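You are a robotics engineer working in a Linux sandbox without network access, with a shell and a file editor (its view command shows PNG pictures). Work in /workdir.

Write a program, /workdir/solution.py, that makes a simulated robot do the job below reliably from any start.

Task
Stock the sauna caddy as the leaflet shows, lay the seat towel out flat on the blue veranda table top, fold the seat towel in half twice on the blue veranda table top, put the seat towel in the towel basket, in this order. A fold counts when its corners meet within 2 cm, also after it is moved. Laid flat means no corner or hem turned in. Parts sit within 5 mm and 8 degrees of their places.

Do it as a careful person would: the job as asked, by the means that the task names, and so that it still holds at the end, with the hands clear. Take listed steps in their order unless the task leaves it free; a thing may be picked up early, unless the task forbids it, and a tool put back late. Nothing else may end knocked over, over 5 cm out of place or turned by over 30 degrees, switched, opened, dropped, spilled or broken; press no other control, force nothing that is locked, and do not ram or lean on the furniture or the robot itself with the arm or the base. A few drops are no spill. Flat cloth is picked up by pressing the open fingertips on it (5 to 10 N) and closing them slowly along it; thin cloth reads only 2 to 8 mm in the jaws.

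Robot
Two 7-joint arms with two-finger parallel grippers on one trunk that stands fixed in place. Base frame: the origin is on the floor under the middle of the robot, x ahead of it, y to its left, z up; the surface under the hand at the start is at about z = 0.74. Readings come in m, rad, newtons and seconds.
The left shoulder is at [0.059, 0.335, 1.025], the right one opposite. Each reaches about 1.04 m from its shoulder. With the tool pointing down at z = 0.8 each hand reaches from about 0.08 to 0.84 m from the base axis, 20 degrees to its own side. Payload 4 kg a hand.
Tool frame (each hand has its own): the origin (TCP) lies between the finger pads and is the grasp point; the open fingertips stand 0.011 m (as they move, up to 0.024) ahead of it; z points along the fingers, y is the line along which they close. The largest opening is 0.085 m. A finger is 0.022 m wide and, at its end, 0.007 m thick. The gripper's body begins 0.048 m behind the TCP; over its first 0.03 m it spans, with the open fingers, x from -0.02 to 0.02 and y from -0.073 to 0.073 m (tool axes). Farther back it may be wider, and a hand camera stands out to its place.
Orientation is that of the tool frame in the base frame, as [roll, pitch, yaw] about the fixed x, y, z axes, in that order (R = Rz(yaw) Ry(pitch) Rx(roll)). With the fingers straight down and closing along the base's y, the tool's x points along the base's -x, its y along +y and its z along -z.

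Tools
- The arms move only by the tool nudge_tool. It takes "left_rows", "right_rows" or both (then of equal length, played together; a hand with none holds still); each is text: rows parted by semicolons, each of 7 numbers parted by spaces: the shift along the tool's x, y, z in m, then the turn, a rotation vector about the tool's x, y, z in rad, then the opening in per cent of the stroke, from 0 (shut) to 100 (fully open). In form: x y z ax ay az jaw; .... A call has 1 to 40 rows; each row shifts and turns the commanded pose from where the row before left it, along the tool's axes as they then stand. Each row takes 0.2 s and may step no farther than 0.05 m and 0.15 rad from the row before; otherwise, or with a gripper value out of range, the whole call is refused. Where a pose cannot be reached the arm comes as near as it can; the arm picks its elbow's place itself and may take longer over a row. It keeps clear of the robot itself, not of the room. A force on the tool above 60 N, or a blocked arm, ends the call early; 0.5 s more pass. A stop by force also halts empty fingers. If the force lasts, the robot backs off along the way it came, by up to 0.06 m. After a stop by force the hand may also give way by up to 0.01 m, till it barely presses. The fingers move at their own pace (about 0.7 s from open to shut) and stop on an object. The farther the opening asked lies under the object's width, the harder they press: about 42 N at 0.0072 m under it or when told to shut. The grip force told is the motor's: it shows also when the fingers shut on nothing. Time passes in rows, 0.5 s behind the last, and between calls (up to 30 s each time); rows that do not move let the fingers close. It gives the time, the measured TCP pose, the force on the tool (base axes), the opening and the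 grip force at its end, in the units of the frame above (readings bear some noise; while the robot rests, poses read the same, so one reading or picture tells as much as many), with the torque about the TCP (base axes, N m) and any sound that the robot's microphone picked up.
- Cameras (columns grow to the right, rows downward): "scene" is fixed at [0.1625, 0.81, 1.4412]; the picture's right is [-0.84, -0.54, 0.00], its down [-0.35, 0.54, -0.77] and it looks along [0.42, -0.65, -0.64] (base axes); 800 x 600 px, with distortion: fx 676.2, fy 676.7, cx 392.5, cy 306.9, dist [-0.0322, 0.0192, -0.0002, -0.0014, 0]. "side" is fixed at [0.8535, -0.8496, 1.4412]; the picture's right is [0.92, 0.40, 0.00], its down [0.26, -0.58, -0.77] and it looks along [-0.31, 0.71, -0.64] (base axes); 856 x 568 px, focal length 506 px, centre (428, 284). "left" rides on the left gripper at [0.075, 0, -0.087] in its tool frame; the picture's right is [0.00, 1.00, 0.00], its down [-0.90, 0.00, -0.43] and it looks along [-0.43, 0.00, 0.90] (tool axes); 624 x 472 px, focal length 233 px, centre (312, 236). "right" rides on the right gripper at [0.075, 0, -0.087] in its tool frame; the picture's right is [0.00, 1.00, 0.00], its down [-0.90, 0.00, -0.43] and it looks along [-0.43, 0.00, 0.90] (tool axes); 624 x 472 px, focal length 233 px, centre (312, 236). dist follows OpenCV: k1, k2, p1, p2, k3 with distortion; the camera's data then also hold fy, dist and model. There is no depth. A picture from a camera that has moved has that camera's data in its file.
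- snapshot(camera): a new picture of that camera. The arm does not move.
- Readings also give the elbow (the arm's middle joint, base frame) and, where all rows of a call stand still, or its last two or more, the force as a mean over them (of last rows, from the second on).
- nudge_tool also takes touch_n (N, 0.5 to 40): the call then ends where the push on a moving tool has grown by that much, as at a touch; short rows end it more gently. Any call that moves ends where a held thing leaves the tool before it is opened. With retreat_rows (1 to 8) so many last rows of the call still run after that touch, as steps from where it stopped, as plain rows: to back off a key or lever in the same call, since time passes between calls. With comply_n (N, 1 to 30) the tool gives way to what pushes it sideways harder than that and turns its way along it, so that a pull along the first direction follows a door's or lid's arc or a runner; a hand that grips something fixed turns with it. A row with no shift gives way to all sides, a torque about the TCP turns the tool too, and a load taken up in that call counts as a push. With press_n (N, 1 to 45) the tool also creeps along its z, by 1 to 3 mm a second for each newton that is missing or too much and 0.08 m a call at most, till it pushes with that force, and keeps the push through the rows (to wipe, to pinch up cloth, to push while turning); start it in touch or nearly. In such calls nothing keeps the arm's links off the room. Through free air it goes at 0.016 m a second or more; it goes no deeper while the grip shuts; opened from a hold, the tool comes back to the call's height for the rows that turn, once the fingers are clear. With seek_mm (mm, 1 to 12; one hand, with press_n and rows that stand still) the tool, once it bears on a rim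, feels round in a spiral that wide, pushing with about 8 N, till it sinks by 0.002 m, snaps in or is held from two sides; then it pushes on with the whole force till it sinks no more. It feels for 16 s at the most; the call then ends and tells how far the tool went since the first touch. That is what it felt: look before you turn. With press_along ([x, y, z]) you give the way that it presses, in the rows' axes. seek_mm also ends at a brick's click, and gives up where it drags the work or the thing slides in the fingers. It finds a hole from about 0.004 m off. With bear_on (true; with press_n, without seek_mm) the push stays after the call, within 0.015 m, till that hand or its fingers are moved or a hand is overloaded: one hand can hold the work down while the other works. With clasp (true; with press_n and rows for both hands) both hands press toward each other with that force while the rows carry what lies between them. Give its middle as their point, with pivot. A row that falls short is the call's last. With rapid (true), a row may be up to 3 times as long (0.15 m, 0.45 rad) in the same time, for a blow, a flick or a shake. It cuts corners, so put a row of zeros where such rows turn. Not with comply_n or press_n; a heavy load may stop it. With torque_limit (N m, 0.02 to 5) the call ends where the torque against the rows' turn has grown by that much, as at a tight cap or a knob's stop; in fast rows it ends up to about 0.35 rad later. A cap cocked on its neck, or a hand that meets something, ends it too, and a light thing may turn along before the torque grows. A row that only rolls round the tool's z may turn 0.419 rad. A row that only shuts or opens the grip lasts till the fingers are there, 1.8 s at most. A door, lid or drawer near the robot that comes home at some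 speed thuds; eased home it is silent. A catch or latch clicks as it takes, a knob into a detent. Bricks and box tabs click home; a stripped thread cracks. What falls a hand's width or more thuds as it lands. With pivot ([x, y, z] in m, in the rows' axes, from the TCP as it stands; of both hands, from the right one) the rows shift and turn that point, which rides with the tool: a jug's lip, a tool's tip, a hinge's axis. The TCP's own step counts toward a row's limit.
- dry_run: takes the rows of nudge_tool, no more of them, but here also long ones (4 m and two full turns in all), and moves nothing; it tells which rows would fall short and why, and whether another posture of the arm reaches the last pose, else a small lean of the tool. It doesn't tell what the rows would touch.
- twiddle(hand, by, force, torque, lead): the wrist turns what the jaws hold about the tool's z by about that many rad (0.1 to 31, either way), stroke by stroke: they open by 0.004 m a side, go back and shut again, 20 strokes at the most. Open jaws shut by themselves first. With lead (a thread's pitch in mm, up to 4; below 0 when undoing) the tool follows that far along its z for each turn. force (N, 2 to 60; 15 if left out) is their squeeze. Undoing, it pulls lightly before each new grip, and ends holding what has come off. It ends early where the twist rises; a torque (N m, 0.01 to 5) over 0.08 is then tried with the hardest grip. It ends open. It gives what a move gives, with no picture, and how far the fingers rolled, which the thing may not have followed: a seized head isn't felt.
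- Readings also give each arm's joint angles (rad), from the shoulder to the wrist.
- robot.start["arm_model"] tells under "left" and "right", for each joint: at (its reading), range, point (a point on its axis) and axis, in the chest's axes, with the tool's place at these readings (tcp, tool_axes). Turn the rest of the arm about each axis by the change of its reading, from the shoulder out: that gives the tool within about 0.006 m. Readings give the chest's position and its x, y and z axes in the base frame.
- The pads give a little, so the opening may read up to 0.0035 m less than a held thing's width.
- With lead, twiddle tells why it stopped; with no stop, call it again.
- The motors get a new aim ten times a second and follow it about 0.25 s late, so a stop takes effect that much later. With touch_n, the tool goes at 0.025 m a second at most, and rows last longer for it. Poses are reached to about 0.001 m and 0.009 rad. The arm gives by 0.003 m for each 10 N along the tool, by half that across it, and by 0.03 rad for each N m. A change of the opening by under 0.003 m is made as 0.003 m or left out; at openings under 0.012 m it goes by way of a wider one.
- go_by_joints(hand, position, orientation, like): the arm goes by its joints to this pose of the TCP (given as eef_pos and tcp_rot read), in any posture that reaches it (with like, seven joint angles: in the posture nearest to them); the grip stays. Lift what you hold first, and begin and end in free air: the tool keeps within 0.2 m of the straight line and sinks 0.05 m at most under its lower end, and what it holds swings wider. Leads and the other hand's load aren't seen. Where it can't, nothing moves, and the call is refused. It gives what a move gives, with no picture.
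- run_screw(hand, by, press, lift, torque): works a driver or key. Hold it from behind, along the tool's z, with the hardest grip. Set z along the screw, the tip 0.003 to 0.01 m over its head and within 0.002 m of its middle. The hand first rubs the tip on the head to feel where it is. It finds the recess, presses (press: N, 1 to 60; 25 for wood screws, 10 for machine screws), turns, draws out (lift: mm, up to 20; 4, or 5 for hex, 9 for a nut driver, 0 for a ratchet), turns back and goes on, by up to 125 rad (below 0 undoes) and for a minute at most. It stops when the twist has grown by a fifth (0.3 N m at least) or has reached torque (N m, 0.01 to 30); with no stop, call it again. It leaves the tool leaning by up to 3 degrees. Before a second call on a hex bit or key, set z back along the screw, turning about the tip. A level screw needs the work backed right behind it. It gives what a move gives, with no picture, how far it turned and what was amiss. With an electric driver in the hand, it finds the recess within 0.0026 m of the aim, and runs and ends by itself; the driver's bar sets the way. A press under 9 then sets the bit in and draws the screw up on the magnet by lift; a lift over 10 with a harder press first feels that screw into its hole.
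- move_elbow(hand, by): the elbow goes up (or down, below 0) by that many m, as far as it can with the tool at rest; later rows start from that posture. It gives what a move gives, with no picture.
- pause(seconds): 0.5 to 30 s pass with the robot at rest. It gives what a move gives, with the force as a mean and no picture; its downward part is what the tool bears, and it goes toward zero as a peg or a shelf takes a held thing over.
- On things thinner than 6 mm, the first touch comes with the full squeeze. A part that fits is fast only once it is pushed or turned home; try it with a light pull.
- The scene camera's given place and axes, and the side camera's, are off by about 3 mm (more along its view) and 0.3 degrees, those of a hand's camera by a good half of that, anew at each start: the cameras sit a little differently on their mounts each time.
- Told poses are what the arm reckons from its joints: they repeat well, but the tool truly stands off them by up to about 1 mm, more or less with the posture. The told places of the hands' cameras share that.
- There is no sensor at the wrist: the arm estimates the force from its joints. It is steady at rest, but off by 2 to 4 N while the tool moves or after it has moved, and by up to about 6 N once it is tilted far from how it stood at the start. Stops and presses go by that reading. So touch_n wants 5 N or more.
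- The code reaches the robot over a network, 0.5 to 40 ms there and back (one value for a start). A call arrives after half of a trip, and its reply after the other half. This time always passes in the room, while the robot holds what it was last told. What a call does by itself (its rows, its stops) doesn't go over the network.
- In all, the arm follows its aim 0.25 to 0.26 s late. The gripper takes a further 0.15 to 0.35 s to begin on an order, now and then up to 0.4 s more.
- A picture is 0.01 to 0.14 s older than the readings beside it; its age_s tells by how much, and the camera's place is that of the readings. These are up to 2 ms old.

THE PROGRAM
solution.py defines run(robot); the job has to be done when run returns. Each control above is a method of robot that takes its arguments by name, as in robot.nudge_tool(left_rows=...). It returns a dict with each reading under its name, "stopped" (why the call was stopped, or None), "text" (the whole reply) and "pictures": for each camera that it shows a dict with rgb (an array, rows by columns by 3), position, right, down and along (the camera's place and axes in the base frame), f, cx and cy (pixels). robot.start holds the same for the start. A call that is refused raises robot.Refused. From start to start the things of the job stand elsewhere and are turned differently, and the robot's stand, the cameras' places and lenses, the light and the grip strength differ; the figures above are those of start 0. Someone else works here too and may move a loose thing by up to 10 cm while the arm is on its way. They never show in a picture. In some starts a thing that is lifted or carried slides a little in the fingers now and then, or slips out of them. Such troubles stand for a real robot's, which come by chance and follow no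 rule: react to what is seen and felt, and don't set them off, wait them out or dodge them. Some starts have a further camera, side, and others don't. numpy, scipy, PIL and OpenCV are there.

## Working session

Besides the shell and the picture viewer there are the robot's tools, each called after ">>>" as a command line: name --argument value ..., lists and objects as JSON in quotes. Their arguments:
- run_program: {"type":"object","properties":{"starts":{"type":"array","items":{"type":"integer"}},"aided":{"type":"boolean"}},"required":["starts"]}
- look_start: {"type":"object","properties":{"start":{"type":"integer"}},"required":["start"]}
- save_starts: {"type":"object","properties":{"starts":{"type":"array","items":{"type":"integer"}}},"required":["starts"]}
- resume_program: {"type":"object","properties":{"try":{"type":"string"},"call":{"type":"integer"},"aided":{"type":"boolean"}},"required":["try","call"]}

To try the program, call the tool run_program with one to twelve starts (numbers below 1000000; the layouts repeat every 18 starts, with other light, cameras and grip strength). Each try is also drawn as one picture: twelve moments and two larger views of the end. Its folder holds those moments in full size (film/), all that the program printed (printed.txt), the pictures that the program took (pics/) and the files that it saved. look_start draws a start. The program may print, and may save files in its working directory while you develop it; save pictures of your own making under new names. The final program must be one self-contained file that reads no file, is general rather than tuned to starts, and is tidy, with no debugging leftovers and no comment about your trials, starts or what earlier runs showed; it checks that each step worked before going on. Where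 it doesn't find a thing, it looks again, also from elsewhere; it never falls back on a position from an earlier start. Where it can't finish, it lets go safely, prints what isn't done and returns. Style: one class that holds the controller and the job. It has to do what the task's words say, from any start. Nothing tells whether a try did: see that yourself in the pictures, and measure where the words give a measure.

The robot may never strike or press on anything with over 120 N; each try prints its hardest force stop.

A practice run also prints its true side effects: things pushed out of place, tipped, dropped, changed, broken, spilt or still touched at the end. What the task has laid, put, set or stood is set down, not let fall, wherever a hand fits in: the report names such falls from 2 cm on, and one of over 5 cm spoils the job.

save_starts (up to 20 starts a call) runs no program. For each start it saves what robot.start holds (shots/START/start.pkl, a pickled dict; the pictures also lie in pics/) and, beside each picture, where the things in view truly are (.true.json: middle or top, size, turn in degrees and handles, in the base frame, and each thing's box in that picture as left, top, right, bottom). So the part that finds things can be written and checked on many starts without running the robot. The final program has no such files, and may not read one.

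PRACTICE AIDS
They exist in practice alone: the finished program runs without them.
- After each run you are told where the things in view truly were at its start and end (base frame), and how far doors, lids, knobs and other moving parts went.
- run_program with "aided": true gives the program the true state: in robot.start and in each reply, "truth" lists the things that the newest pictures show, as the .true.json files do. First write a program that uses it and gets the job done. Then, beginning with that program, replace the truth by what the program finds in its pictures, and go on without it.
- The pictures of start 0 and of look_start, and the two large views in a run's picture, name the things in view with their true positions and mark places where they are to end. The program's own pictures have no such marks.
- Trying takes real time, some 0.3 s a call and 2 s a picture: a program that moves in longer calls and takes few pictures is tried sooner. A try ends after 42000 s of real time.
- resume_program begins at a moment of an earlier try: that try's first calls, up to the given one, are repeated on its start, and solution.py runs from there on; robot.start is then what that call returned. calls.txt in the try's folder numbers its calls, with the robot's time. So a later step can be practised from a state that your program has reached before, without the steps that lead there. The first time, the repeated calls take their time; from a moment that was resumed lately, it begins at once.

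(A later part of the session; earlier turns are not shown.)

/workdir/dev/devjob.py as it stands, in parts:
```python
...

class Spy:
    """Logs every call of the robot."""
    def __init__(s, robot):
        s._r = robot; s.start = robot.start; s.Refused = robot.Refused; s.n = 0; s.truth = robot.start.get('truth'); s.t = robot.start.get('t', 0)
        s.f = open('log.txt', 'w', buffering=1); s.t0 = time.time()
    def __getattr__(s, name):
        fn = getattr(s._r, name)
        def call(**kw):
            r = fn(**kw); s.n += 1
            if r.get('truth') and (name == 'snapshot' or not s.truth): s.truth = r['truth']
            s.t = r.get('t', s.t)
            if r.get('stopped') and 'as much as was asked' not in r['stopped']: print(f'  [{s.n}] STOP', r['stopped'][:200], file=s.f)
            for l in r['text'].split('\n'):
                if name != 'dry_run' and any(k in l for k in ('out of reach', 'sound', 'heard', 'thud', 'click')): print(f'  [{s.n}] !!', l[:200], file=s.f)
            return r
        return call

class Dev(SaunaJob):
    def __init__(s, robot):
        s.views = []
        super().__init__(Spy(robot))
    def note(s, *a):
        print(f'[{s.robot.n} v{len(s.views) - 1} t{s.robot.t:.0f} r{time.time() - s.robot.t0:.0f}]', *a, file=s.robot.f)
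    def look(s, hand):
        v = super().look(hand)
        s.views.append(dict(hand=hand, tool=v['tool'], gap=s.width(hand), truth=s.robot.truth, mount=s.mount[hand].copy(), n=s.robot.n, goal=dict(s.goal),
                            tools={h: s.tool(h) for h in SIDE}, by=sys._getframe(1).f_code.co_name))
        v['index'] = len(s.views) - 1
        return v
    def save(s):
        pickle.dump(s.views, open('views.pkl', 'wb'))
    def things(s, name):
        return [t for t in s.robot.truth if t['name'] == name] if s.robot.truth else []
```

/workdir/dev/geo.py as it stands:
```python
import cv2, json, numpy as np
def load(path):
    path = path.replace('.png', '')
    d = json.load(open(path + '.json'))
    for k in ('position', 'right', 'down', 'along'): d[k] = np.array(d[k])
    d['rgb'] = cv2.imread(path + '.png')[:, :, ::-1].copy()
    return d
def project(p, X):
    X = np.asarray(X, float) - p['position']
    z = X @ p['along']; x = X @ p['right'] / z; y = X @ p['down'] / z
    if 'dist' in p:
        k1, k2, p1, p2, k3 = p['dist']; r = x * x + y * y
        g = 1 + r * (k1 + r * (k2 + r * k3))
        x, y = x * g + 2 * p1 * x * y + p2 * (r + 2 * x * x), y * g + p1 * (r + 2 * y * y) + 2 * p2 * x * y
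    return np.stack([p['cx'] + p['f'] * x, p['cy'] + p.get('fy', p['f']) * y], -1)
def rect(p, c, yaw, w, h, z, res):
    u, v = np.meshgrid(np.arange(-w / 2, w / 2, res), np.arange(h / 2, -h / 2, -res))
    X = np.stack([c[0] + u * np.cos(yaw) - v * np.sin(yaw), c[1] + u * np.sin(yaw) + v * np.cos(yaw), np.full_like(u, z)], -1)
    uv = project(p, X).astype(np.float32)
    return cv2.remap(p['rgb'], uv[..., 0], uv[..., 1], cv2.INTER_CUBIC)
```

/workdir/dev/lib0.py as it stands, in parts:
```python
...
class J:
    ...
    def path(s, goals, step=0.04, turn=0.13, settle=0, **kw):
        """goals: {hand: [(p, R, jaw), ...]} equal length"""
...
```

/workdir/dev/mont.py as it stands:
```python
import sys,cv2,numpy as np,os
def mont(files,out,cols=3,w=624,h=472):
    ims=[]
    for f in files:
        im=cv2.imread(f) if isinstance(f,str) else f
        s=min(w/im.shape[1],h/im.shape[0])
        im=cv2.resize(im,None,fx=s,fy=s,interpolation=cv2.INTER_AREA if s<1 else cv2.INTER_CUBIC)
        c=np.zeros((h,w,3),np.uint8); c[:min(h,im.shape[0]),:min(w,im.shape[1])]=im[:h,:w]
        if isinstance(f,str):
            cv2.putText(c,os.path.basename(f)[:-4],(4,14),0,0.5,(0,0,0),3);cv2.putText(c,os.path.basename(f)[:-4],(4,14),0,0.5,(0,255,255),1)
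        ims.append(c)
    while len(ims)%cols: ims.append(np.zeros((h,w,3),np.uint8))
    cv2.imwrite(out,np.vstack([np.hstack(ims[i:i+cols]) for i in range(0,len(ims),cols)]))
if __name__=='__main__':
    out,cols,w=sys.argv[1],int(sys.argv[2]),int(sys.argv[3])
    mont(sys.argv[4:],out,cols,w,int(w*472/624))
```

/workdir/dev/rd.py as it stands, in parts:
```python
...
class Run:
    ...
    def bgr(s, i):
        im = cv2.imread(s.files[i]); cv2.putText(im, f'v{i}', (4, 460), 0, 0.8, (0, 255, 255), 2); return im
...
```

>>> run_program --starts '[0,1,2,3,4,5,6,7,8,9,10,11]' --aided true

```text
start 0: the program ran to its end; ended at 310 s after 193 calls; force stops 0; side effects: none; picture: runs/009_start0/film.png
truly, at the start (base frame, m): sauna caddy middle [0.624, 0.397, 0.751], turned -97.0 degrees; brown scent bottle middle [0.557, 0.236, 0.785], turned -179.0 degrees; green scent bottle middle [0.739, 0.134, 0.785], turned -42.0 degrees; grey scent bottle middle [0.589, 0.069, 0.785], turned 160.0 degrees; foot balm pot middle [0.453, 0.125, 0.766], turned 87.0 degrees; round yellow soap middle [0.47, -0.024, 0.758], turned 64.0 degrees; round bath brush middle [0.493, 0.202, 0.773], turned 22.0 degrees; berry cordial can middle [0.609, 0.159, 0.786], turned -103.0 degrees; berry cordial can middle [0.716, 0.054, 0.786], turned 119.0 degrees; seat towel middle [0.546, -0.115, 0.759], its own corners [[0.556, -0.01, 0.741], [0.611, -0.158, 0.741], [0.492, -0.231, 0.742], [0.447, -0.064, 0.756]], 27% lying open; blue veranda table top top [0.72, -0.05, 0.74], turned -90.0 degrees; towel basket top [0.595, -0.42, 0.745], turned -90.0 degrees; towel basket middle [0.595, -0.42, 0.76], turned -90.0 degrees
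truly, at the end (base frame, m): sauna caddy middle [0.624, 0.397, 0.751], turned -97.0 degrees; brown scent bottle middle [0.671, 0.424, 0.793], turned 128.0 degrees; green scent bottle middle [0.66, 0.357, 0.793], turned -4.0 degrees; grey scent bottle middle [0.594, 0.435, 0.793], turned 153.0 degrees; foot balm pot middle [0.586, 0.365, 0.774], turned 117.0 degrees; round yellow soap middle [0.517, 0.444, 0.766], turned 72.0 degrees; round bath brush middle [0.508, 0.375, 0.781], turned 14.0 degrees; berry cordial can middle [0.747, 0.416, 0.794], turned -103.0 degrees; berry cordial can middle [0.739, 0.347, 0.794], turned 104.0 degrees; seat towel middle [0.485, -0.032, 0.747], its own corners [[0.391, 0.175, 0.752], [0.44, -0.164, 0.743], [0.654, -0.221, 0.742], [0.52, -0.045, 0.749]], 40% lying open; blue veranda table top top [0.72, -0.05, 0.74], turned -90.0 degrees; towel basket top [0.595, -0.42, 0.745], turned -90.0 degrees

start 1: the program ran to its end; ended at 305 s after 192 calls; force stops 0; side effects: none; picture: runs/009_start1/film.png
truly, at the start (base frame, m): sauna caddy middle [0.561, 0.389, 0.751], turned -28.0 degrees; brown scent bottle middle [0.429, -0.008, 0.785], turned 22.0 degrees; green scent bottle middle [0.731, 0.097, 0.785], turned 148.0 degrees; grey scent bottle middle [0.512, 0.037, 0.785], turned -38.0 degrees; foot balm pot middle [0.36, 0.183, 0.766], turned 151.0 degrees; round yellow soap middle [0.372, 0.062, 0.758], turned -112.0 degrees; round bath brush middle [0.584, 0.117, 0.773], turned 130.0 degrees; berry cordial can middle [0.466, 0.115, 0.786], turned -96.0 degrees; berry cordial can middle [0.605, 0.026, 0.786], turned -14.0 degrees; seat towel middle [0.496, -0.165, 0.759], its own corners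 [[0.506, -0.06, 0.741], [0.561, -0.208, 0.741], [0.442, -0.281, 0.742], [0.397, -0.114, 0.756]], 27% lying open; blue veranda table top top [0.67, -0.1, 0.74], turned -90.0 degrees; towel basket top [0.617, -0.441, 0.745], turned -89.0 degrees; towel basket middle [0.617, -0.441, 0.76], turned -89.0 degrees
truly, at the end (base frame, m): sauna caddy middle [0.561, 0.389, 0.751], turned -28.0 degrees; brown scent bottle middle [0.551, 0.445, 0.793], turned -84.0 degrees; green scent bottle middle [0.612, 0.41, 0.793], turned -176.0 degrees; grey scent bottle middle [0.515, 0.376, 0.793], turned -38.0 degrees; foot balm pot middle [0.576, 0.341, 0.774], turned 151.0 degrees; round yellow soap middle [0.479, 0.308, 0.766], turned -113.0 degrees; round bath brush middle [0.54, 0.274, 0.781], turned 130.0 degrees; berry cordial can middle [0.587, 0.512, 0.794], turned -97.0 degrees; berry cordial can middle [0.649, 0.479, 0.794], turned -14.0 degrees; seat towel middle [0.571, 0.115, 0.754], its own corners [[0.351, 0.142, 0.744], [0.692, 0.122, 0.741], [0.493, -0.06, 0.749], [0.616, 0.204, 0.741]], 32% lying open; blue veranda table top top [0.67, -0.1, 0.74], turned -90.0 degrees; towel basket top [0.617, -0.441, 0.745], turned -89.0 degrees

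start 2: the simulator could not run this start; take another

start 3: the program ran to its end; ended at 376 s after 209 calls; force stops 0; side effects: none; picture: runs/009_start3/film.png
truly, at the start (base frame, m): sauna caddy middle [0.473, 0.561, 0.751], turned 115.0 degrees; brown scent bottle middle [0.479, 0.303, 0.785], turned 155.0 degrees; green scent bottle middle [0.588, 0.142, 0.785], turned 103.0 degrees; grey scent bottle middle [0.608, 0.213, 0.785], turned -35.0 degrees; foot balm pot middle [0.351, 0.342, 0.766], turned 102.0 degrees; round yellow soap middle [0.411, 0.201, 0.758], turned -47.0 degrees; round bath brush middle [0.508, 0.208, 0.773], turned 154.0 degrees; berry cordial can middle [0.285, 0.178, 0.786], turned 116.0 degrees; berry cordial can middle [0.569, 0.308, 0.786], turned 21.0 degrees; seat towel middle [0.446, 0.035, 0.759], its own corners [[0.456, 0.14, 0.741], [0.511, -0.008, 0.741], [0.392, -0.081, 0.742], [0.347, 0.086, 0.756]], 27% lying open; blue veranda table top top [0.62, 0.1, 0.74], turned -90.0 degrees; towel basket top [0.465, -0.278, 0.745], turned -90.0 degrees; towel basket middle [0.465, -0.278, 0.76], turned -90.0 degrees
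truly, at the end (base frame, m): sauna caddy middle [0.473, 0.561, 0.751], turned 115.0 degrees; brown scent bottle middle [0.447, 0.511, 0.793], turned 170.0 degrees; green scent bottle middle [0.419, 0.574, 0.793], turned 58.0 degrees; grey scent bottle middle [0.518, 0.543, 0.793], turned -28.0 degrees; foot balm pot middle [0.489, 0.606, 0.774], turned 102.0 degrees; round yellow soap middle [0.588, 0.575, 0.766], turned -47.0 degrees; round bath brush middle [0.56, 0.638, 0.781], turned 169.0 degrees; berry cordial can middle [0.349, 0.543, 0.794], turned -169.0 degrees; berry cordial can middle [0.378, 0.478, 0.794], turned 21.0 degrees; seat towel middle [0.393, 0.134, 0.745], its own corners [[0.386, 0.336, 0.746], [0.376, -0.027, 0.742], [0.535, -0.044, 0.741], [0.423, 0.368, 0.745]], 48% lying open; blue veranda table top top [0.62, 0.1, 0.74], turned -90.0 degrees; towel basket top [0.465, -0.278, 0.745], turned -90.0 degrees

start 4: the program ran to its end; ended at 351 s after 204 calls; force stops 0; side effects: none; picture: runs/009_start4/film.png
truly, at the start (base frame, m): sauna caddy middle [0.492, 0.472, 0.751], turned 64.0 degrees; brown scent bottle middle [0.674, 0.213, 0.785], turned 88.0 degrees; green scent bottle middle [0.622, 0.141, 0.785], turned -108.0 degrees; grey scent bottle middle [0.534, 0.16, 0.785], turned 113.0 degrees; foot balm pot middle [0.396, 0.123, 0.766], turned 169.0 degrees; round yellow soap middle [0.348, 0.047, 0.758], turned -174.0 degrees; round bath brush middle [0.362, 0.207, 0.773], turned -112.0 degrees; berry cordial can middle [0.523, 0.257, 0.786], turned -95.0 degrees; berry cordial can middle [0.642, 0.049, 0.786], turned -125.0 degrees; seat towel middle [0.446, -0.065, 0.759], its own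 corners [[0.456, 0.04, 0.741], [0.511, -0.108, 0.741], [0.392, -0.18, 0.742], [0.347, -0.013, 0.756]], 27% lying open; blue veranda table top top [0.62, 0.0, 0.74], turned -90.0 degrees; towel basket top [0.488, -0.379, 0.745], turned -107.0 degrees; towel basket middle [0.488, -0.379, 0.76], turned -107.0 degrees; sauna caddy leaflet middle [0.845, 0.383, 0.873], turned -89.0 degrees
truly, at the end (base frame, m): sauna caddy middle [0.492, 0.472, 0.751], turned 64.0 degrees; brown scent bottle middle [0.438, 0.46, 0.793], turned 58.0 degrees; green scent bottle middle [0.469, 0.524, 0.793], turned -4.0 degrees; grey scent bottle middle [0.508, 0.426, 0.793], turned 113.0 degrees; foot balm pot middle [0.539, 0.489, 0.774], turned 169.0 degrees; round yellow soap middle [0.577, 0.392, 0.766], turned -174.0 degrees; round bath brush middle [0.608, 0.455, 0.781], turned -112.0 degrees; berry cordial can middle [0.4, 0.557, 0.794], turned -84.0 degrees; berry cordial can middle [0.371, 0.494, 0.794], turned -125.0 degrees; seat towel middle [0.44, 0.044, 0.744], its own corners [[0.301, 0.215, 0.764], [0.386, -0.126, 0.744], [0.592, -0.17, 0.741], [0.573, 0.26, 0.748]], 77% lying open; blue veranda table top top [0.62, 0.0, 0.74], turned -90.0 degrees; towel basket top [0.488, -0.379, 0.745], turned -107.0 degrees

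start 5: the program ran to its end; ended at 330 s after 145 calls; force stops 0; side effects: none; picture: runs/009_start5/film.png
truly, at the start (base frame, m): sauna caddy middle [0.569, 0.392, 0.751], turned -88.0 degrees; brown scent bottle middle [0.616, 0.081, 0.785], turned 59.0 degrees; green scent bottle middle [0.62, 0.273, 0.785], turned -117.0 degrees; grey scent bottle middle [0.61, 0.181, 0.785], turned 14.0 degrees; foot balm pot middle [0.376, 0.205, 0.766], turned -93.0 degrees; round yellow soap middle [0.472, 0.158, 0.758], turned 172.0 degrees; round bath brush middle [0.534, 0.226, 0.773], turned -5.0 degrees; berry cordial can middle [0.727, 0.202, 0.786], turned -2.0 degrees; berry cordial can middle [0.712, 0.085, 0.786], turned -1.0 degrees; seat towel middle [0.496, -0.065, 0.759], its own corners [[0.506, 0.04, 0.741], [0.561, -0.108, 0.741], [0.442, -0.181, 0.742], [0.397, -0.014, 0.756]], 27% lying open; blue veranda table top top [0.67, 0.0, 0.74], turned -90.0 degrees; towel basket top [0.483, -0.354, 0.745], turned -87.0 degrees; towel basket middle [0.483, -0.354, 0.76], turned -87.0 degrees; sauna caddy leaflet middle [0.879, 0.236, 0.873], turned -89.0 degrees
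truly, at the end (base frame, m): sauna caddy middle [0.569, 0.392, 0.751], turned -88.0 degrees; brown scent bottle middle [0.616, 0.081, 0.785], turned 59.0 degrees; green scent bottle middle [0.62, 0.273, 0.785], turned -117.0 degrees; grey scent bottle middle [0.61, 0.181, 0.785], turned 14.0 degrees; foot balm pot middle [0.373, 0.201, 0.766], turned -90.0 degrees; round yellow soap middle [0.472, 0.158, 0.758], turned 172.0 degrees; round bath brush middle [0.539, 0.218, 0.773], turned -4.0 degrees; berry cordial can middle [0.727, 0.202, 0.786], turned -2.0 degrees; berry cordial can middle [0.712, 0.085, 0.786], turned -1.0 degrees; seat towel middle [0.486, -0.146, 0.751], its own corners [[0.453, -0.171, 0.753], [0.643, -0.067, 0.741], [0.543, -0.166, 0.741], [0.47, -0.163, 0.757]], 26% lying open; blue veranda table top top [0.67, 0.0, 0.74], turned -90.0 degrees; towel basket top [0.483, -0.354, 0.745], turned -87.0 degrees

start 6: the program ran to its end; ended at 360 s after 189 calls; force stops 0; side effects: none; picture: runs/009_start6/film.png
truly, at the start (base frame, m): sauna caddy middle [0.452, 0.451, 0.751], turned -91.0 degrees; brown scent bottle middle [0.365, 0.175, 0.785], turned -151.0 degrees; green scent bottle middle [0.666, 0.126, 0.785], turned 7.0 degrees; grey scent bottle middle [0.395, 0.267, 0.785], turned -158.0 degrees; foot balm pot middle [0.291, 0.272, 0.766], turned -63.0 degrees; round yellow soap middle [0.266, 0.156, 0.758], turned 153.0 degrees; round bath brush middle [0.615, 0.046, 0.773], turned -133.0 degrees; berry cordial can middle [0.445, 0.151, 0.786], turned 104.0 degrees; berry cordial can middle [0.474, 0.237, 0.786], turned 122.0 degrees; seat towel middle [0.396, -0.065, 0.759], its own corners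 [[0.406, 0.04, 0.741], [0.461, -0.108, 0.741], [0.342, -0.181, 0.742], [0.297, -0.014, 0.756]], 27% lying open; blue veranda table top top [0.57, 0.0, 0.74], turned -90.0 degrees; towel basket top [0.546, -0.383, 0.745], turned -81.0 degrees; sauna caddy leaflet middle [0.769, 0.408, 0.873], turned -90.0 degrees; towel basket middle [0.546, -0.383, 0.76], turned -81.0 degrees
truly, at the end (base frame, m): sauna caddy middle [0.452, 0.451, 0.751], turned -91.0 degrees; brown scent bottle middle [0.348, 0.115, 0.757], turned 168.0 degrees; green scent bottle middle [0.641, 0.173, 0.757], turned 38.0 degrees; grey scent bottle middle [0.392, 0.197, 0.757], turned 135.0 degrees; foot balm pot middle [0.291, 0.272, 0.766], turned -63.0 degrees; round yellow soap middle [0.266, 0.156, 0.758], turned 153.0 degrees; round bath brush middle [0.615, 0.046, 0.773], turned -133.0 degrees; berry cordial can middle [0.572, 0.412, 0.794], turned 97.0 degrees; berry cordial can middle [0.574, 0.483, 0.794], turned 122.0 degrees; seat towel middle [0.395, 0.049, 0.75], its own corners [[0.454, 0.22, 0.741], [0.586, -0.079, 0.744], [0.318, -0.211, 0.744], [0.426, 0.184, 0.742]], 59% lying open; blue veranda table top top [0.57, 0.0, 0.74], turned -90.0 degrees; towel basket top [0.546, -0.383, 0.745], turned -81.0 degrees

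start 7: the program ran to its end; ended at 327 s after 191 calls; force stops 0; side effects: none; picture: runs/009_start7/film.png
truly, at the start (base frame, m): sauna caddy middle [0.444, 0.397, 0.751], turned -91.0 degrees; brown scent bottle middle [0.439, 0.126, 0.785], turned -110.0 degrees; green scent bottle middle [0.537, 0.157, 0.785], turned -17.0 degrees; grey scent bottle middle [0.611, 0.188, 0.785], turned 34.0 degrees; foot balm pot middle [0.304, 0.22, 0.766], turned -143.0 degrees; round yellow soap middle [0.296, 0.132, 0.758], turned 31.0 degrees; round bath brush middle [0.51, 0.256, 0.773], turned 49.0 degrees; berry cordial can middle [0.314, 0.038, 0.786], turned -147.0 degrees; berry cordial can middle [0.544, 0.035, 0.786], turned 49.0 degrees; seat towel middle [0.396, -0.065, 0.759], its own corners [[0.406, 0.04, 0.741], [0.461, -0.108, 0.741], [0.342, -0.181, 0.742], [0.297, -0.014, 0.756]], 27% lying open; blue veranda table top top [0.57, 0.0, 0.74], turned -90.0 degrees; towel basket top [0.509, -0.388, 0.745], turned -87.0 degrees; sauna caddy leaflet middle [0.78, 0.308, 0.873], turned -85.0 degrees; towel basket middle [0.509, -0.388, 0.76], turned -87.0 degrees
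truly, at the end (base frame, m): sauna caddy middle [0.444, 0.397, 0.751], turned -91.0 degrees; brown scent bottle middle [0.488, 0.432, 0.793], turned -5.0 degrees; green scent bottle middle [0.486, 0.362, 0.793], turned -54.0 degrees; grey scent bottle middle [0.411, 0.433, 0.793], turned 33.0 degrees; foot balm pot middle [0.41, 0.363, 0.774], turned -144.0 degrees; round yellow soap middle [0.334, 0.435, 0.766], turned 32.0 degrees; round bath brush middle [0.332, 0.364, 0.781], turned 49.0 degrees; berry cordial can middle [0.564, 0.361, 0.794], turned 131.0 degrees; berry cordial can middle [0.564, 0.431, 0.794], turned 49.0 degrees; seat towel middle [0.545, 0.205, 0.753], its own corners [[0.588, 0.299, 0.75], [0.547, 0.027, 0.741], [0.688, 0.185, 0.742], [0.411, 0.232, 0.743]], 30% lying open; blue veranda table top top [0.57, 0.0, 0.74], turned -90.0 degrees; towel basket top [0.509, -0.388, 0.745], turned -87.0 degrees; sauna caddy leaflet middle [0.78, 0.308, 0.873], turned -85.0 degrees

start 8: the program ran to its end; ended at 366 s after 216 calls; force stops 0; side effects: none; picture: runs/009_start8/film.png
truly, at the start (base frame, m): sauna caddy middle [0.51, 0.428, 0.751], turned -89.0 degrees; brown scent bottle middle [0.55, 0.133, 0.785], turned -89.0 degrees; green scent bottle middle [0.524, 0.232, 0.785], turned 77.0 degrees; grey scent bottle middle [0.606, 0.053, 0.785], turned 131.0 degrees; foot balm pot middle [0.403, 0.138, 0.766], turned 31.0 degrees; round yellow soap middle [0.324, 0.039, 0.758], turned 140.0 degrees; round bath brush middle [0.484, 0.14, 0.773], turned 18.0 degrees; berry cordial can middle [0.535, 0.057, 0.786], turned 96.0 degrees; berry cordial can middle [0.433, 0.047, 0.786], turned -158.0 degrees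; seat towel middle [0.446, -0.115, 0.759], its own corners [[0.456, -0.01, 0.741], [0.511, -0.158, 0.741], [0.392, -0.231, 0.742], [0.347, -0.064, 0.756]], 27% lying open; blue veranda table top top [0.62, -0.05, 0.74], turned -90.0 degrees; towel basket top [0.468, -0.426, 0.745], turned -107.0 degrees; sauna caddy leaflet middle [0.812, 0.274, 0.873], turned -98.0 degrees; towel basket middle [0.468, -0.426, 0.76], turned -107.0 degrees
truly, at the end (base frame, m): sauna caddy middle [0.51, 0.428, 0.751], turned -89.0 degrees; brown scent bottle middle [0.553, 0.463, 0.793], turned -44.0 degrees; green scent bottle middle [0.554, 0.393, 0.793], turned 40.0 degrees; grey scent bottle middle [0.476, 0.463, 0.793], turned 139.0 degrees; foot balm pot middle [0.477, 0.392, 0.774], turned 31.0 degrees; round yellow soap middle [0.399, 0.462, 0.766], turned 140.0 degrees; round bath brush middle [0.399, 0.391, 0.781], turned 18.0 degrees; berry cordial can middle [0.63, 0.464, 0.794], turned 97.0 degrees; berry cordial can middle [0.631, 0.394, 0.794], turned -128.0 degrees; seat towel middle [0.523, -0.142, 0.757], its own corners [[0.615, -0.157, 0.741], [0.435, -0.191, 0.764], [0.549, -0.213, 0.756], [0.533, -0.137, 0.741]], 23% lying open; blue veranda table top top [0.62, -0.05, 0.74], turned -90.0 degrees; towel basket top [0.468, -0.426, 0.745], turned -107.0 degrees

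start 9: the program ran to its end; ended at 244 s after 117 calls; force stops 0; side effects: none; picture: runs/009_start9/film.png
truly, at the start (base frame, m): sauna caddy middle [0.526, 0.373, 0.751], turned -91.0 degrees; brown scent bottle middle [0.524, 0.251, 0.785], turned -102.0 degrees; green scent bottle middle [0.686, 0.255, 0.785], turned -153.0 degrees; grey scent bottle middle [0.479, 0.152, 0.785], turned 40.0 degrees; foot balm pot middle [0.612, 0.245, 0.766], turned 69.0 degrees; round yellow soap middle [0.387, 0.031, 0.758], turned -149.0 degrees; round bath brush middle [0.582, 0.158, 0.773], turned 125.0 degrees; berry cordial can middle [0.648, -0.005, 0.786], turned 55.0 degrees; berry cordial can middle [0.666, 0.103, 0.786], turned -114.0 degrees; seat towel middle [0.496, -0.065, 0.759], its own corners [[0.506, 0.04, 0.741], [0.561, -0.108, 0.741], [0.442, -0.18, 0.742], [0.397, -0.014, 0.756]], 27% lying open; blue veranda table top top [0.67, 0.0, 0.74], turned -90.0 degrees; towel basket top [0.51, -0.347, 0.745], turned -94.0 degrees; towel basket middle [0.51, -0.347, 0.76], turned -94.0 degrees
truly, at the end (base frame, m): sauna caddy middle [0.526, 0.373, 0.751], turned -91.0 degrees; brown scent bottle middle [0.524, 0.251, 0.785], turned -102.0 degrees; green scent bottle middle [0.686, 0.255, 0.785], turned -153.0 degrees; grey scent bottle middle [0.479, 0.152, 0.785], turned 40.0 degrees; foot balm pot middle [0.612, 0.245, 0.766], turned 69.0 degrees; round yellow soap middle [0.387, 0.031, 0.758], turned -149.0 degrees; round bath brush middle [0.582, 0.158, 0.773], turned 125.0 degrees; berry cordial can middle [0.648, 0.405, 0.794], turned 55.0 degrees; berry cordial can middle [0.666, 0.103, 0.786], turned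 -114.0 degrees; seat towel middle [0.496, -0.065, 0.759], its own corners [[0.506, 0.04, 0.741], [0.561, -0.108, 0.741], [0.442, -0.18, 0.742], [0.397, -0.014, 0.756]], 27% lying open; blue veranda table top top [0.67, 0.0, 0.74], turned -90.0 degrees; towel basket top [0.51, -0.347, 0.745], turned -94.0 degrees; towel basket middle [0.51, -0.347, 0.76], turned -94.0 degrees
  return _methods._mean(a, axis=axis, dtype=dtype,
  ret = ret.dtype.type(ret / rcount)

start 10: the program ran to its end; ended at 241 s after 163 calls; force stops 0; side effects: none; picture: runs/009_start10/film.png
truly, at the start (base frame, m): sauna caddy middle [0.498, 0.561, 0.751], turned -101.0 degrees; brown scent bottle middle [0.639, 0.393, 0.785], turned -139.0 degrees; green scent bottle middle [0.591, 0.295, 0.785], turned -108.0 degrees; grey scent bottle middle [0.402, 0.164, 0.785], turned -139.0 degrees; foot balm pot middle [0.525, 0.304, 0.766], turned 79.0 degrees; round yellow soap middle [0.324, 0.155, 0.758], turned 179.0 degrees; round bath brush middle [0.399, 0.316, 0.773], turned -123.0 degrees; berry cordial can middle [0.546, 0.378, 0.786], turned -71.0 degrees; berry cordial can middle [0.608, 0.161, 0.786], turned -18.0 degrees; seat towel middle [0.465, 0.053, 0.761], its own corners [[0.469, 0.169, 0.741], [0.53, 0.02, 0.741], [0.432, -0.065, 0.741], [0.41, 0.116, 0.743]], 24% lying open; blue veranda table top top [0.62, 0.1, 0.74], turned -90.0 degrees; towel basket top [0.557, -0.292, 0.745], turned -90.0 degrees; towel basket middle [0.557, -0.292, 0.76], turned -90.0 degrees
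truly, at the end (base frame, m): sauna caddy middle [0.498, 0.561, 0.751], turned -101.0 degrees; brown scent bottle middle [0.546, 0.588, 0.793], turned -58.0 degrees; green scent bottle middle [0.534, 0.519, 0.793], turned -122.0 degrees; grey scent bottle middle [0.471, 0.6, 0.793], turned -147.0 degrees; foot balm pot middle [0.458, 0.531, 0.774], turned 80.0 degrees; round yellow soap middle [0.395, 0.616, 0.766], turned 179.0 degrees; round bath brush middle [0.382, 0.547, 0.781], turned -124.0 degrees; berry cordial can middle [0.622, 0.572, 0.794], turned -72.0 degrees; berry cordial can middle [0.607, 0.502, 0.794], turned -18.0 degrees; seat towel middle [0.465, 0.053, 0.761], its own corners [[0.469, 0.169, 0.741], [0.53, 0.02, 0.741], [0.432, -0.065, 0.741], [0.41, 0.116, 0.743]], 24% lying open; blue veranda table top top [0.62, 0.1, 0.74], turned -90.0 degrees; towel basket top [0.557, -0.292, 0.745], turned -90.0 degrees; towel basket middle [0.557, -0.292, 0.76], turned -90.0 degrees
  return _methods._mean(a, axis=axis, dtype=dtype,
  ret = ret.dtype.type(ret / rcount)

start 11: the program ran to its end; ended at 269 s after 179 calls; force stops 0; side effects: none; picture: runs/009_start11/film.png
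truly, at the start (base frame, m): sauna caddy middle [0.518, 0.431, 0.751], turned -89.0 degrees; brown scent bottle middle [0.473, 0.252, 0.785], turned -10.0 degrees; green scent bottle middle [0.456, 0.054, 0.785], turned 76.0 degrees; grey scent bottle middle [0.583, 0.138, 0.785], turned 20.0 degrees; foot balm pot middle [0.299, 0.191, 0.766], turned 135.0 degrees; round yellow soap middle [0.364, 0.019, 0.758], turned -65.0 degrees; round bath brush middle [0.482, 0.181, 0.773], turned -59.0 degrees; berry cordial can middle [0.591, 0.212, 0.786], turned 46.0 degrees; berry cordial can middle [0.641, -0.006, 0.786], turned 26.0 degrees; seat towel middle [0.446, -0.115, 0.759], its own corners [[0.456, -0.01, 0.741], [0.511, -0.158, 0.741], [0.392, -0.23, 0.742], [0.347, -0.063, 0.756]], 27% lying open; blue veranda table top top [0.62, -0.05, 0.74], turned -90.0 degrees; towel basket top [0.538, -0.43, 0.745], turned -114.0 degrees; towel basket middle [0.538, -0.43, 0.76], turned -114.0 degrees; sauna caddy leaflet middle [0.83, 0.223, 0.873], turned -95.0 degrees
truly, at the end (base frame, m): sauna caddy middle [0.518, 0.431, 0.751], turned -89.0 degrees; brown scent bottle middle [0.56, 0.468, 0.793], turned -34.0 degrees; green scent bottle middle [0.562, 0.398, 0.793], turned 38.0 degrees; grey scent bottle middle [0.483, 0.465, 0.793], turned 20.0 degrees; foot balm pot middle [0.483, 0.394, 0.774], turned 135.0 degrees; round yellow soap middle [0.406, 0.464, 0.766], turned -65.0 degrees; round bath brush middle [0.406, 0.392, 0.781], turned -59.0 degrees; berry cordial can middle [0.639, 0.398, 0.794], turned 96.0 degrees; berry cordial can middle [0.638, 0.47, 0.794], turned 25.0 degrees; seat towel middle [0.446, -0.115, 0.759], its own corners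 [[0.456, -0.01, 0.741], [0.511, -0.158, 0.741], [0.392, -0.23, 0.742], [0.347, -0.063, 0.756]], 27% lying open; blue veranda table top top [0.62, -0.05, 0.74], turned -90.0 degrees; towel basket top [0.538, -0.43, 0.745], turned -114.0 degrees; towel basket middle [0.538, -0.43, 0.76], turned -114.0 degrees
  return _methods._mean(a, axis=axis, dtype=dtype,
  ret = ret.dtype.type(ret / rcount)
```

```bash
cd /workdir; for s in 5 6 9; do echo "== $s"; grep -vE "found|shut|after|caddy \[.*\] 0\.[4-9]|touch|tip" runs/009_start$s/log.txt | cut -c1-150 | head -14; done; for s in 0 1 3 4 7 8 10 11; do echo "== $s" $(grep -c SETBACK runs/009_start$s/log.txt) $(grep -c "down (0.0" runs/009_start$s/log.txt) $(grep -E "area|STOCKED" runs/009_start$s/log.txt | cut -c1-110); done
```

```text
== 5
[12 v3 t14 r18] leaflet [0.7858 0.2308 0.034 ] 0.47 caddy [0.5716 0.3905 4.7521] 1.0
[18 v6 t25 r30] calibrated [0.5689 0.3913 4.8589] 1.0
[18 v6 t25 r50] SETBACK first can
[27 v10 t45 r76] leaflet [0.8108 0.2718 0.0065] 0.28 caddy [0.5753 0.3944 4.8585] 1.0
[27 v10 t45 r97] SETBACK first can
[35 v14 t62 r115] leaflet [0.7613 0.2663 0.109 ] 0.31 caddy [0.5665 0.3898 4.859 ] 1.0
[35 v14 t62 r124] SETBACK first can
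[43 v18 t80 r143] leaflet [0.7758 0.2483 0.134 ] 0.33 caddy [0.5763 0.388  4.8581] 1.0
[43 v18 t80 r153] SETBACK first can
[51 v22 t99 r170] leaflet [0.7983 0.2773 0.089 ] 0.23 caddy [0.5707 0.3956 4.8585] 1.0
[51 v22 t99 r178] SETBACK first can
[59 v26 t117 r201] leaflet [0.7883 0.2688 0.0115] 0.25 caddy [0.5692 0.3862 4.8586] 1.0
[59 v26 t117 r214] SETBACK first can
[67 v30 t138 r234] leaflet [ 0.8108  0.2743 -0.091 ] 0.25 caddy [0.5765 0.3925 4.8587] 1.0
== 6
[17 v6 t27 r32] calibrated [0.4524 0.4502 4.6891] 0.9944382647385984
[19 v7 t37 r66] hover first can [0.476 0.237 0.81  1.963 0.    0.    0.069] [-0.5 -0.5  0. ] 0.55
[29 v9 t50 r82] down (0, 0) [0.9 0.2 0.6]
[34 v11 t55 r87] hover second can [0.446 0.151 0.81  2.094 0.    0.    0.069] [ 0.  -0.2  0. ] 0.57
[44 v13 t68 r101] down (0, 0) [ 0.1 -0.7  0.1]
[49 v15 t73 r107] hover green bottle [0.667 0.126 0.799 1.833 0.    0.    0.05 ] [-0.4 -0.2  0. ] 0.47
  [53] STOP stopped in row 3 (left hand): the held thing left the tool; the commanded pose is now the measured one
[54 v15 t82 r115] SETBACK green bottle
[65 v20 t103 r139] hover green bottle [0.679 0.124 0.799 0.524 0.    0.    0.05 ] [-1.   0.1  0. ] 0.39
  [69] STOP stopped in row 3 (left hand): the held thing left the tool; the commanded pose is now the measured one
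[70 v20 t111 r146] SETBACK green bottle
[79 v24 t122 r174] SETBACK green bottle
[87 v28 t139 r195] SETBACK green bottle
  [94] !! left hand out of reach, approached as far as the arm can: row 8 (row 8: joint 1, 7 at its end (1 is at the shoulder); short by 0.021 m and 0
== 9
[10 v3 t19 r20] leaflet [0.8043 0.3258 0.039 ] 0.55 caddy [0.5293 0.3721 4.6935] 1.0
[16 v6 t30 r32] calibrated [0.5277 0.3722 4.8054] 1.0
[16 v6 t30 r48] SETBACK first can
[25 v10 t50 r67] leaflet [0.7958 0.3698 0.004 ] 0.26 caddy [0.5371 0.3708 4.8049] 1.0
[27 v11 t62 r99] hover first can [0.666 0.008 0.81  0.524 0.    0.    0.069] [-13.2 -13.    0. ] 0.24
[27 v11 t62 r99] SETBACK first can
  [28] !! left hand out of reach, approached as far as the arm can: row 3 (row 3: joint 4 at its end (1 is at the shoulder); short by 0.014 m and 0.0 
[36 v15 t73 r113] leaflet [0.7668 0.3503 0.169 ] 0.34 caddy [0.5279 0.3661 4.8047] 1.0
[36 v15 t73 r121] SETBACK first can
[44 v19 t90 r139] leaflet [0.7773 0.3558 0.134 ] 0.38 caddy [0.5386 0.3636 4.8049] 1.0
[46 v20 t103 r160] hover first can [0.666 0.001 0.81  0.524 0.    0.    0.069] [-13.2  -7.7   0. ] 0.3
[46 v20 t103 r160] SETBACK first can
  [47] !! left hand out of reach, approached as far as the arm can: row 3 (row 3: joint 4 at its end (1 is at the shoulder); short by 0.023 m and 0.0 
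[55 v24 t115 r173] leaflet [0.8133 0.3608 0.1465] 0.3 caddy [0.5322 0.372  4.8047] 1.0
== 0 0 0 [138 v38 t188 r229] STOCKED True [142 v39 t195 r235] area [ 0.376 0.814 -0.304 0.304 0.576 0. ] [ 0.5893 -0.4167 0.0015] 0.83
== 1 0 0 [137 v38 t182 r221] STOCKED True [141 v39 t188 r226] area [ 0.322 0.803 -0.319 0.214 0.522 -0.057] [ 0.6118 -0.4352 0.0265] 0.76
== 3 2 0 [154 v46 t250 r298] STOCKED True [158 v47 t255 r302] area [ 0.292 0.732 -0.163 0.429 0.492 0.127] [ 0.4643 -0.2767 -0.006 ] 0.87
== 4 1 0 [149 v43 t225 r281] STOCKED True [153 v44 t231 r286] area [ 0.274 0.75 -0.231 0.338 0.48 0.049] [ 0.4868 -0.3782 -0.2935] 0.88
== 7 0 0 [136 v38 t202 r246] STOCKED True [140 v39 t209 r253] area [ 0.412 0.685 -0.263 0.323 0.549 0.025] [ 0.5053 -0.3832 0.054 ] 0.86
== 8 1 0 [161 v45 t237 r291] STOCKED True [165 v46 t241 r296] area [ 0.322 0.692 -0.274 0.353 0.507 0.016] [ 0.4693 -0.4207 -0.2885] 0.86
== 10 1 0 [159 v45 t235 r284] STOCKED True [163 v46 t241 r289] area [ nan 0.719 -0.179 0.457 nan 0.111] [ 0.5533 -0.2927 -0.006 ] 0.87
== 11 2 0 [175 v49 t265 r321] STOCKED True [179 v50 t269 r325] area [ nan 0.716 -0.266 0.356 nan 0.024] [ 0.5348 -0.4247 -0.4185] 0.85
```

```bash
cd /workdir; ls runs | grep 009; ls runs/009_start2 2>/dev/null; tail -4 runs/009_start2/log.txt 2>/dev/null | cut -c1-200
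python3 - <<'E'
s=open('/workdir/dev/devjob.py').read()
s=s.replace('''class Spy:''','''def watchdog(limit):
    """Ends a practice try that takes too long."""
    import threading, os, signal, faulthandler
    def late(*a): raise TimeoutError('watchdog')
    try:
        signal.signal(signal.SIGALRM, late); signal.alarm(int(limit))
    except ValueError:
        pass
    t = threading.Timer(limit + 120, lambda: os._exit(3)); t.daemon = True; t.start()

class Spy:''')
s=s.replace("        s.views = []\n","        s.views = []; watchdog(s.LIMIT)\n").replace("class Dev(SaunaJob):\n","class Dev(SaunaJob):\n    LIMIT = 2700\n")
open('/workdir/dev/devjob.py','w').write(s)
E
for s in 3 4 8 10 11; do echo "== $s"; grep -B2 SETBACK runs/009_start$s/log.txt | cut -c1-130; done; grep -h "found" runs/009_start{0,1,3,4,6,7,8,10,11}/log.txt | awk '{print $(NF), $(NF-1), $6, $7}' | sort -n | head -6
```

```text
009_start0
009_start1
009_start10
009_start11
009_start2
009_start3
009_start4
009_start5
009_start6
009_start7
009_start8
009_start9
log.txt
pics
printed.txt
solution.py
[159 v44 t237 r289] STOCKED True
[163 v45 t241 r294] area [ 0.565  0.67  -0.285  0.333  0.618  0.005] [ 0.5213 -0.4087 -0.081 ] 0.85
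[163 v45 t241 r294] VAR 2 (0.03, 0.012, 0) 2
[165 v46 t244 r297] T heap open 0.27 top 0.802 [[0.406, -0.01, 0.741], [0.461, -0.158, 0.741], [0.342, -0.23, 0.742], [0.297, -0.063, 0.756]] w 0.0851 0.0851
== 3
[29 v9 t64 r75] down (0, 0) [-0.4 -0.1  0.3]
[32 v10 t67 r78] after [-0.2  0.   0. ] 0.59
[32 v10 t67 r78] SETBACK second can
--
[41 v14 t80 r104] found brown bottle [0.4788 0.3028] 0.53 0.2
[41 v14 t80 r104] found balm pot [0.3505 0.3423] 0.5 0.181
[41 v14 t80 r104] SETBACK second can
== 4
[33 v10 t53 r85] after [2. 0. 0.] 0.56
[35 v11 t56 r87] hover second can [0.523 0.258 0.81  2.618 0.    0.    0.069] [-8.4 12.1  0. ] 0.16
[35 v11 t56 r87] SETBACK second can
== 8
[71 v20 t104 r134] caddy [0.4 0.1 1.6] 0.58
[73 v21 t106 r136] caddy [-0.1 -0.  -0.7] 0.39
[77 v21 t113 r144] SETBACK brown bottle
== 10
[69 v20 t104 r136] caddy [ 0.2 -0.5  0.9] 0.5
[71 v21 t105 r138] caddy [0.  0.1 1.9] 0.31
[75 v21 t113 r146] SETBACK brown bottle
== 11
[23 v7 t41 r62] shut 0.0504 5.4
[26 v8 t46 r68] caddy [-0.3  0.4 -0.2] 0.38
[30 v8 t54 r77] SETBACK first can
--
[56 v17 t101 r132] hover second can [0.591 0.213 0.81  0.785 0.    0.    0.069] [ 0.6 -0.5  0. ] 0.53
[59 v17 t106 r136] shut 0.0472 0.0
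[61 v17 t109 r137] SETBACK second can
0.062 0.45 soap [0.2673
0.062 0.45 soap [0.2675
0.063 0.46 soap [0.2673
0.065 0.35 balm pot
0.067 0.45 soap [0.2675
0.068 0.48 balm pot
```

```bash
cd /workdir; python3 - <<'E'
import sys; sys.path.insert(0,'/workdir/dev')
from rd import *
ims=[]
for s in (0,1,3,4):
    r=Run(f'009_start{s}'); n=len(r.meta)
    tags={}
    for l in open(r.d+'/log.txt'):
        if '] T ' in l: tags[l.split('] T ')[1].split()[0]]=int(l.split()[1][1:])
    ims+=[r.bgr(tags[k])[:340] for k in ('kite1','kite2','tri','laid')]
mont(ims,'/workdir/v/a.png',4,500,272)
E
grep -hE "T |stretch|tip \[|VAR|!!|STOP" runs/009_start{0,4}/log.txt | cut -c1-190
```

```text
[142 v39 t195 r235] VAR 0 (0.04, 0.02, 0) 5
[144 v40 t197 r237] T heap open 0.27 top 0.802 [[0.556, -0.01, 0.741], [0.611, -0.158, 0.741], [0.492, -0.231, 0.742], [0.447, -0.064, 0.756]] w 0.0849 0.0853
[151 v42 t216 r326] T hang1 open 0.09 top 1.266 [[0.577, -0.092, 1.196], [0.627, -0.112, 0.905], [0.525, -0.127, 0.821], [0.552, -0.071, 1.051]] w 0.0025 0.0853
[157 v43 t227 r372] T kite1 open 0.3 top 0.8 [[0.549, 0.266, 0.741], [0.605, 0.022, 0.741], [0.508, -0.083, 0.741], [0.497, 0.153, 0.741]] w 0.0853 0.0853
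[157 v43 t227 r372] tip [ 0.5045 -0.0825] [0. 1.] 73
[163 v45 t240 r446] T hang2 open 0.1 top 1.27 [[0.607, 0.204, 0.751], [0.548, 0.108, 0.934], [0.55, 0.127, 1.27], [0.516, 0.04, 0.886]] w 0.0853 0.0015
[166 v46 t247 r526] T kite2 open 0.32 top 0.905 [[0.592, 0.157, 0.744], [0.529, -0.061, 0.742], [0.531, -0.236, 0.895], [0.527, -0.075, 0.741]] w 0.0853 0.0015
[166 v46 t247 r526] tip [0.65  0.156] [-0.5414 -0.8408] 114
[172 v47 t268 r672] stretch True 0.4984 [-1.2, -2.9, 0.2] [0.1, 3.6, -1.2]
[173 v48 t268 r672] T taut open 0.12 top 1.047 [[0.612, 0.263, 1.012], [0.652, -0.042, 0.775], [0.616, -0.241, 1.034], [0.668, 0.086, 0.841]] w 0.0025 0.0012
[179 v49 t278 r718] T tri open 0.53 top 0.777 [[0.391, 0.244, 0.754], [0.628, -0.048, 0.741], [0.394, -0.216, 0.742], [0.623, 0.092, 0.747]] w 0.0025 0.0853
[179 v49 t278 r718] tip [ 0.647 -0.075] [-0.8829  0.4695] 129
[185 v50 t294 r799] stretch False 0.3889 [-1.3, -1.9, 0.0] [-0.2, 3.7, -1.2]
[186 v51 t294 r800] T taut2 open 0.16 top 1.117 [[0.638, 0.207, 1.074], [0.694, -0.172, 1.085], [0.685, -0.187, 0.838], [0.714, -0.036, 1.008]] w 0.0025 0.0025
[193 v52 t310 r851] T laid open 0.4 top 0.771 [[0.391, 0.175, 0.752], [0.44, -0.164, 0.743], [0.654, -0.221, 0.742], [0.52, -0.045, 0.749]] w 0.0849 0.0853
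[153 v44 t231 r286] VAR 4 (0.04, 0.02, 0) 8
[155 v45 t234 r288] T heap open 0.27 top 0.802 [[0.456, 0.04, 0.741], [0.511, -0.108, 0.741], [0.392, -0.18, 0.742], [0.347, -0.013, 0.756]] w 0.0852 0.0852
[162 v47 t256 r415] T hang1 open 0.1 top 1.264 [[0.491, -0.044, 1.185], [0.53, -0.068, 0.906], [0.436, -0.065, 0.817], [0.449, -0.018, 1.056]] w 0.0024 0.0852
[168 v48 t268 r467] T kite1 open 0.32 top 0.803 [[0.459, 0.312, 0.741], [0.481, 0.077, 0.741], [0.408, -0.053, 0.741], [0.408, 0.214, 0.741]] w 0.0852 0.0852
[168 v48 t268 r467] tip [ 0.404  -0.0527] [-0.1477  0.989 ] 76
[174 v50 t281 r507] T hang2 open 0.33 top 0.8 [[0.461, 0.313, 0.741], [0.482, 0.077, 0.741], [0.407, -0.063, 0.746], [0.403, 0.207, 0.741]] w 0.0852 0.0
[177 v51 t287 r513] T kite2 open 0.33 top 0.8 [[0.461, 0.313, 0.741], [0.482, 0.077, 0.741], [0.407, -0.063, 0.746], [0.403, 0.207, 0.741]] w 0.0852 0.0
[177 v51 t287 r513] tip [0.521  0.3208] [-0.5949 -0.8038] 93
[183 v52 t309 r621] stretch True 0.5008 [-0.5, -1.9, 0.4] [0.8, 0.9, 0.8]
[184 v53 t309 r622] T taut open 0.24 top 1.039 [[0.521, 0.32, 1.025], [0.579, 0.169, 0.741], [0.43, 0.062, 0.746], [0.507, 0.295, 0.772]] w 0.0024 0.0
[190 v54 t318 r677] T tri open 0.26 top 0.785 [[0.301, 0.312, 0.758], [0.573, 0.173, 0.741], [0.441, 0.052, 0.745], [0.491, 0.3, 0.75]] w 0.0024 0.0852
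[190 v54 t318 r677] tip [0.611  0.1558] [-0.9575  0.2884] 137
[196 v55 t334 r773] stretch False 0.3217 [-0.1, -3.9, -1.1] [0.9, 2.1, -2.5]
[197 v56 t334 r774] T taut2 open 0.12 top 1.11 [[0.539, 0.234, 1.092], [0.591, -0.118, 1.069], [0.551, -0.161, 0.825], [0.589, 0.239, 0.844]] w 0.0024 0.0024
[204 v57 t351 r825] T laid open 0.77 top 0.769 [[0.301, 0.215, 0.764], [0.386, -0.126, 0.744], [0.592, -0.17, 0.741], [0.573, 0.26, 0.748]] w 0.0852 0.0852
```

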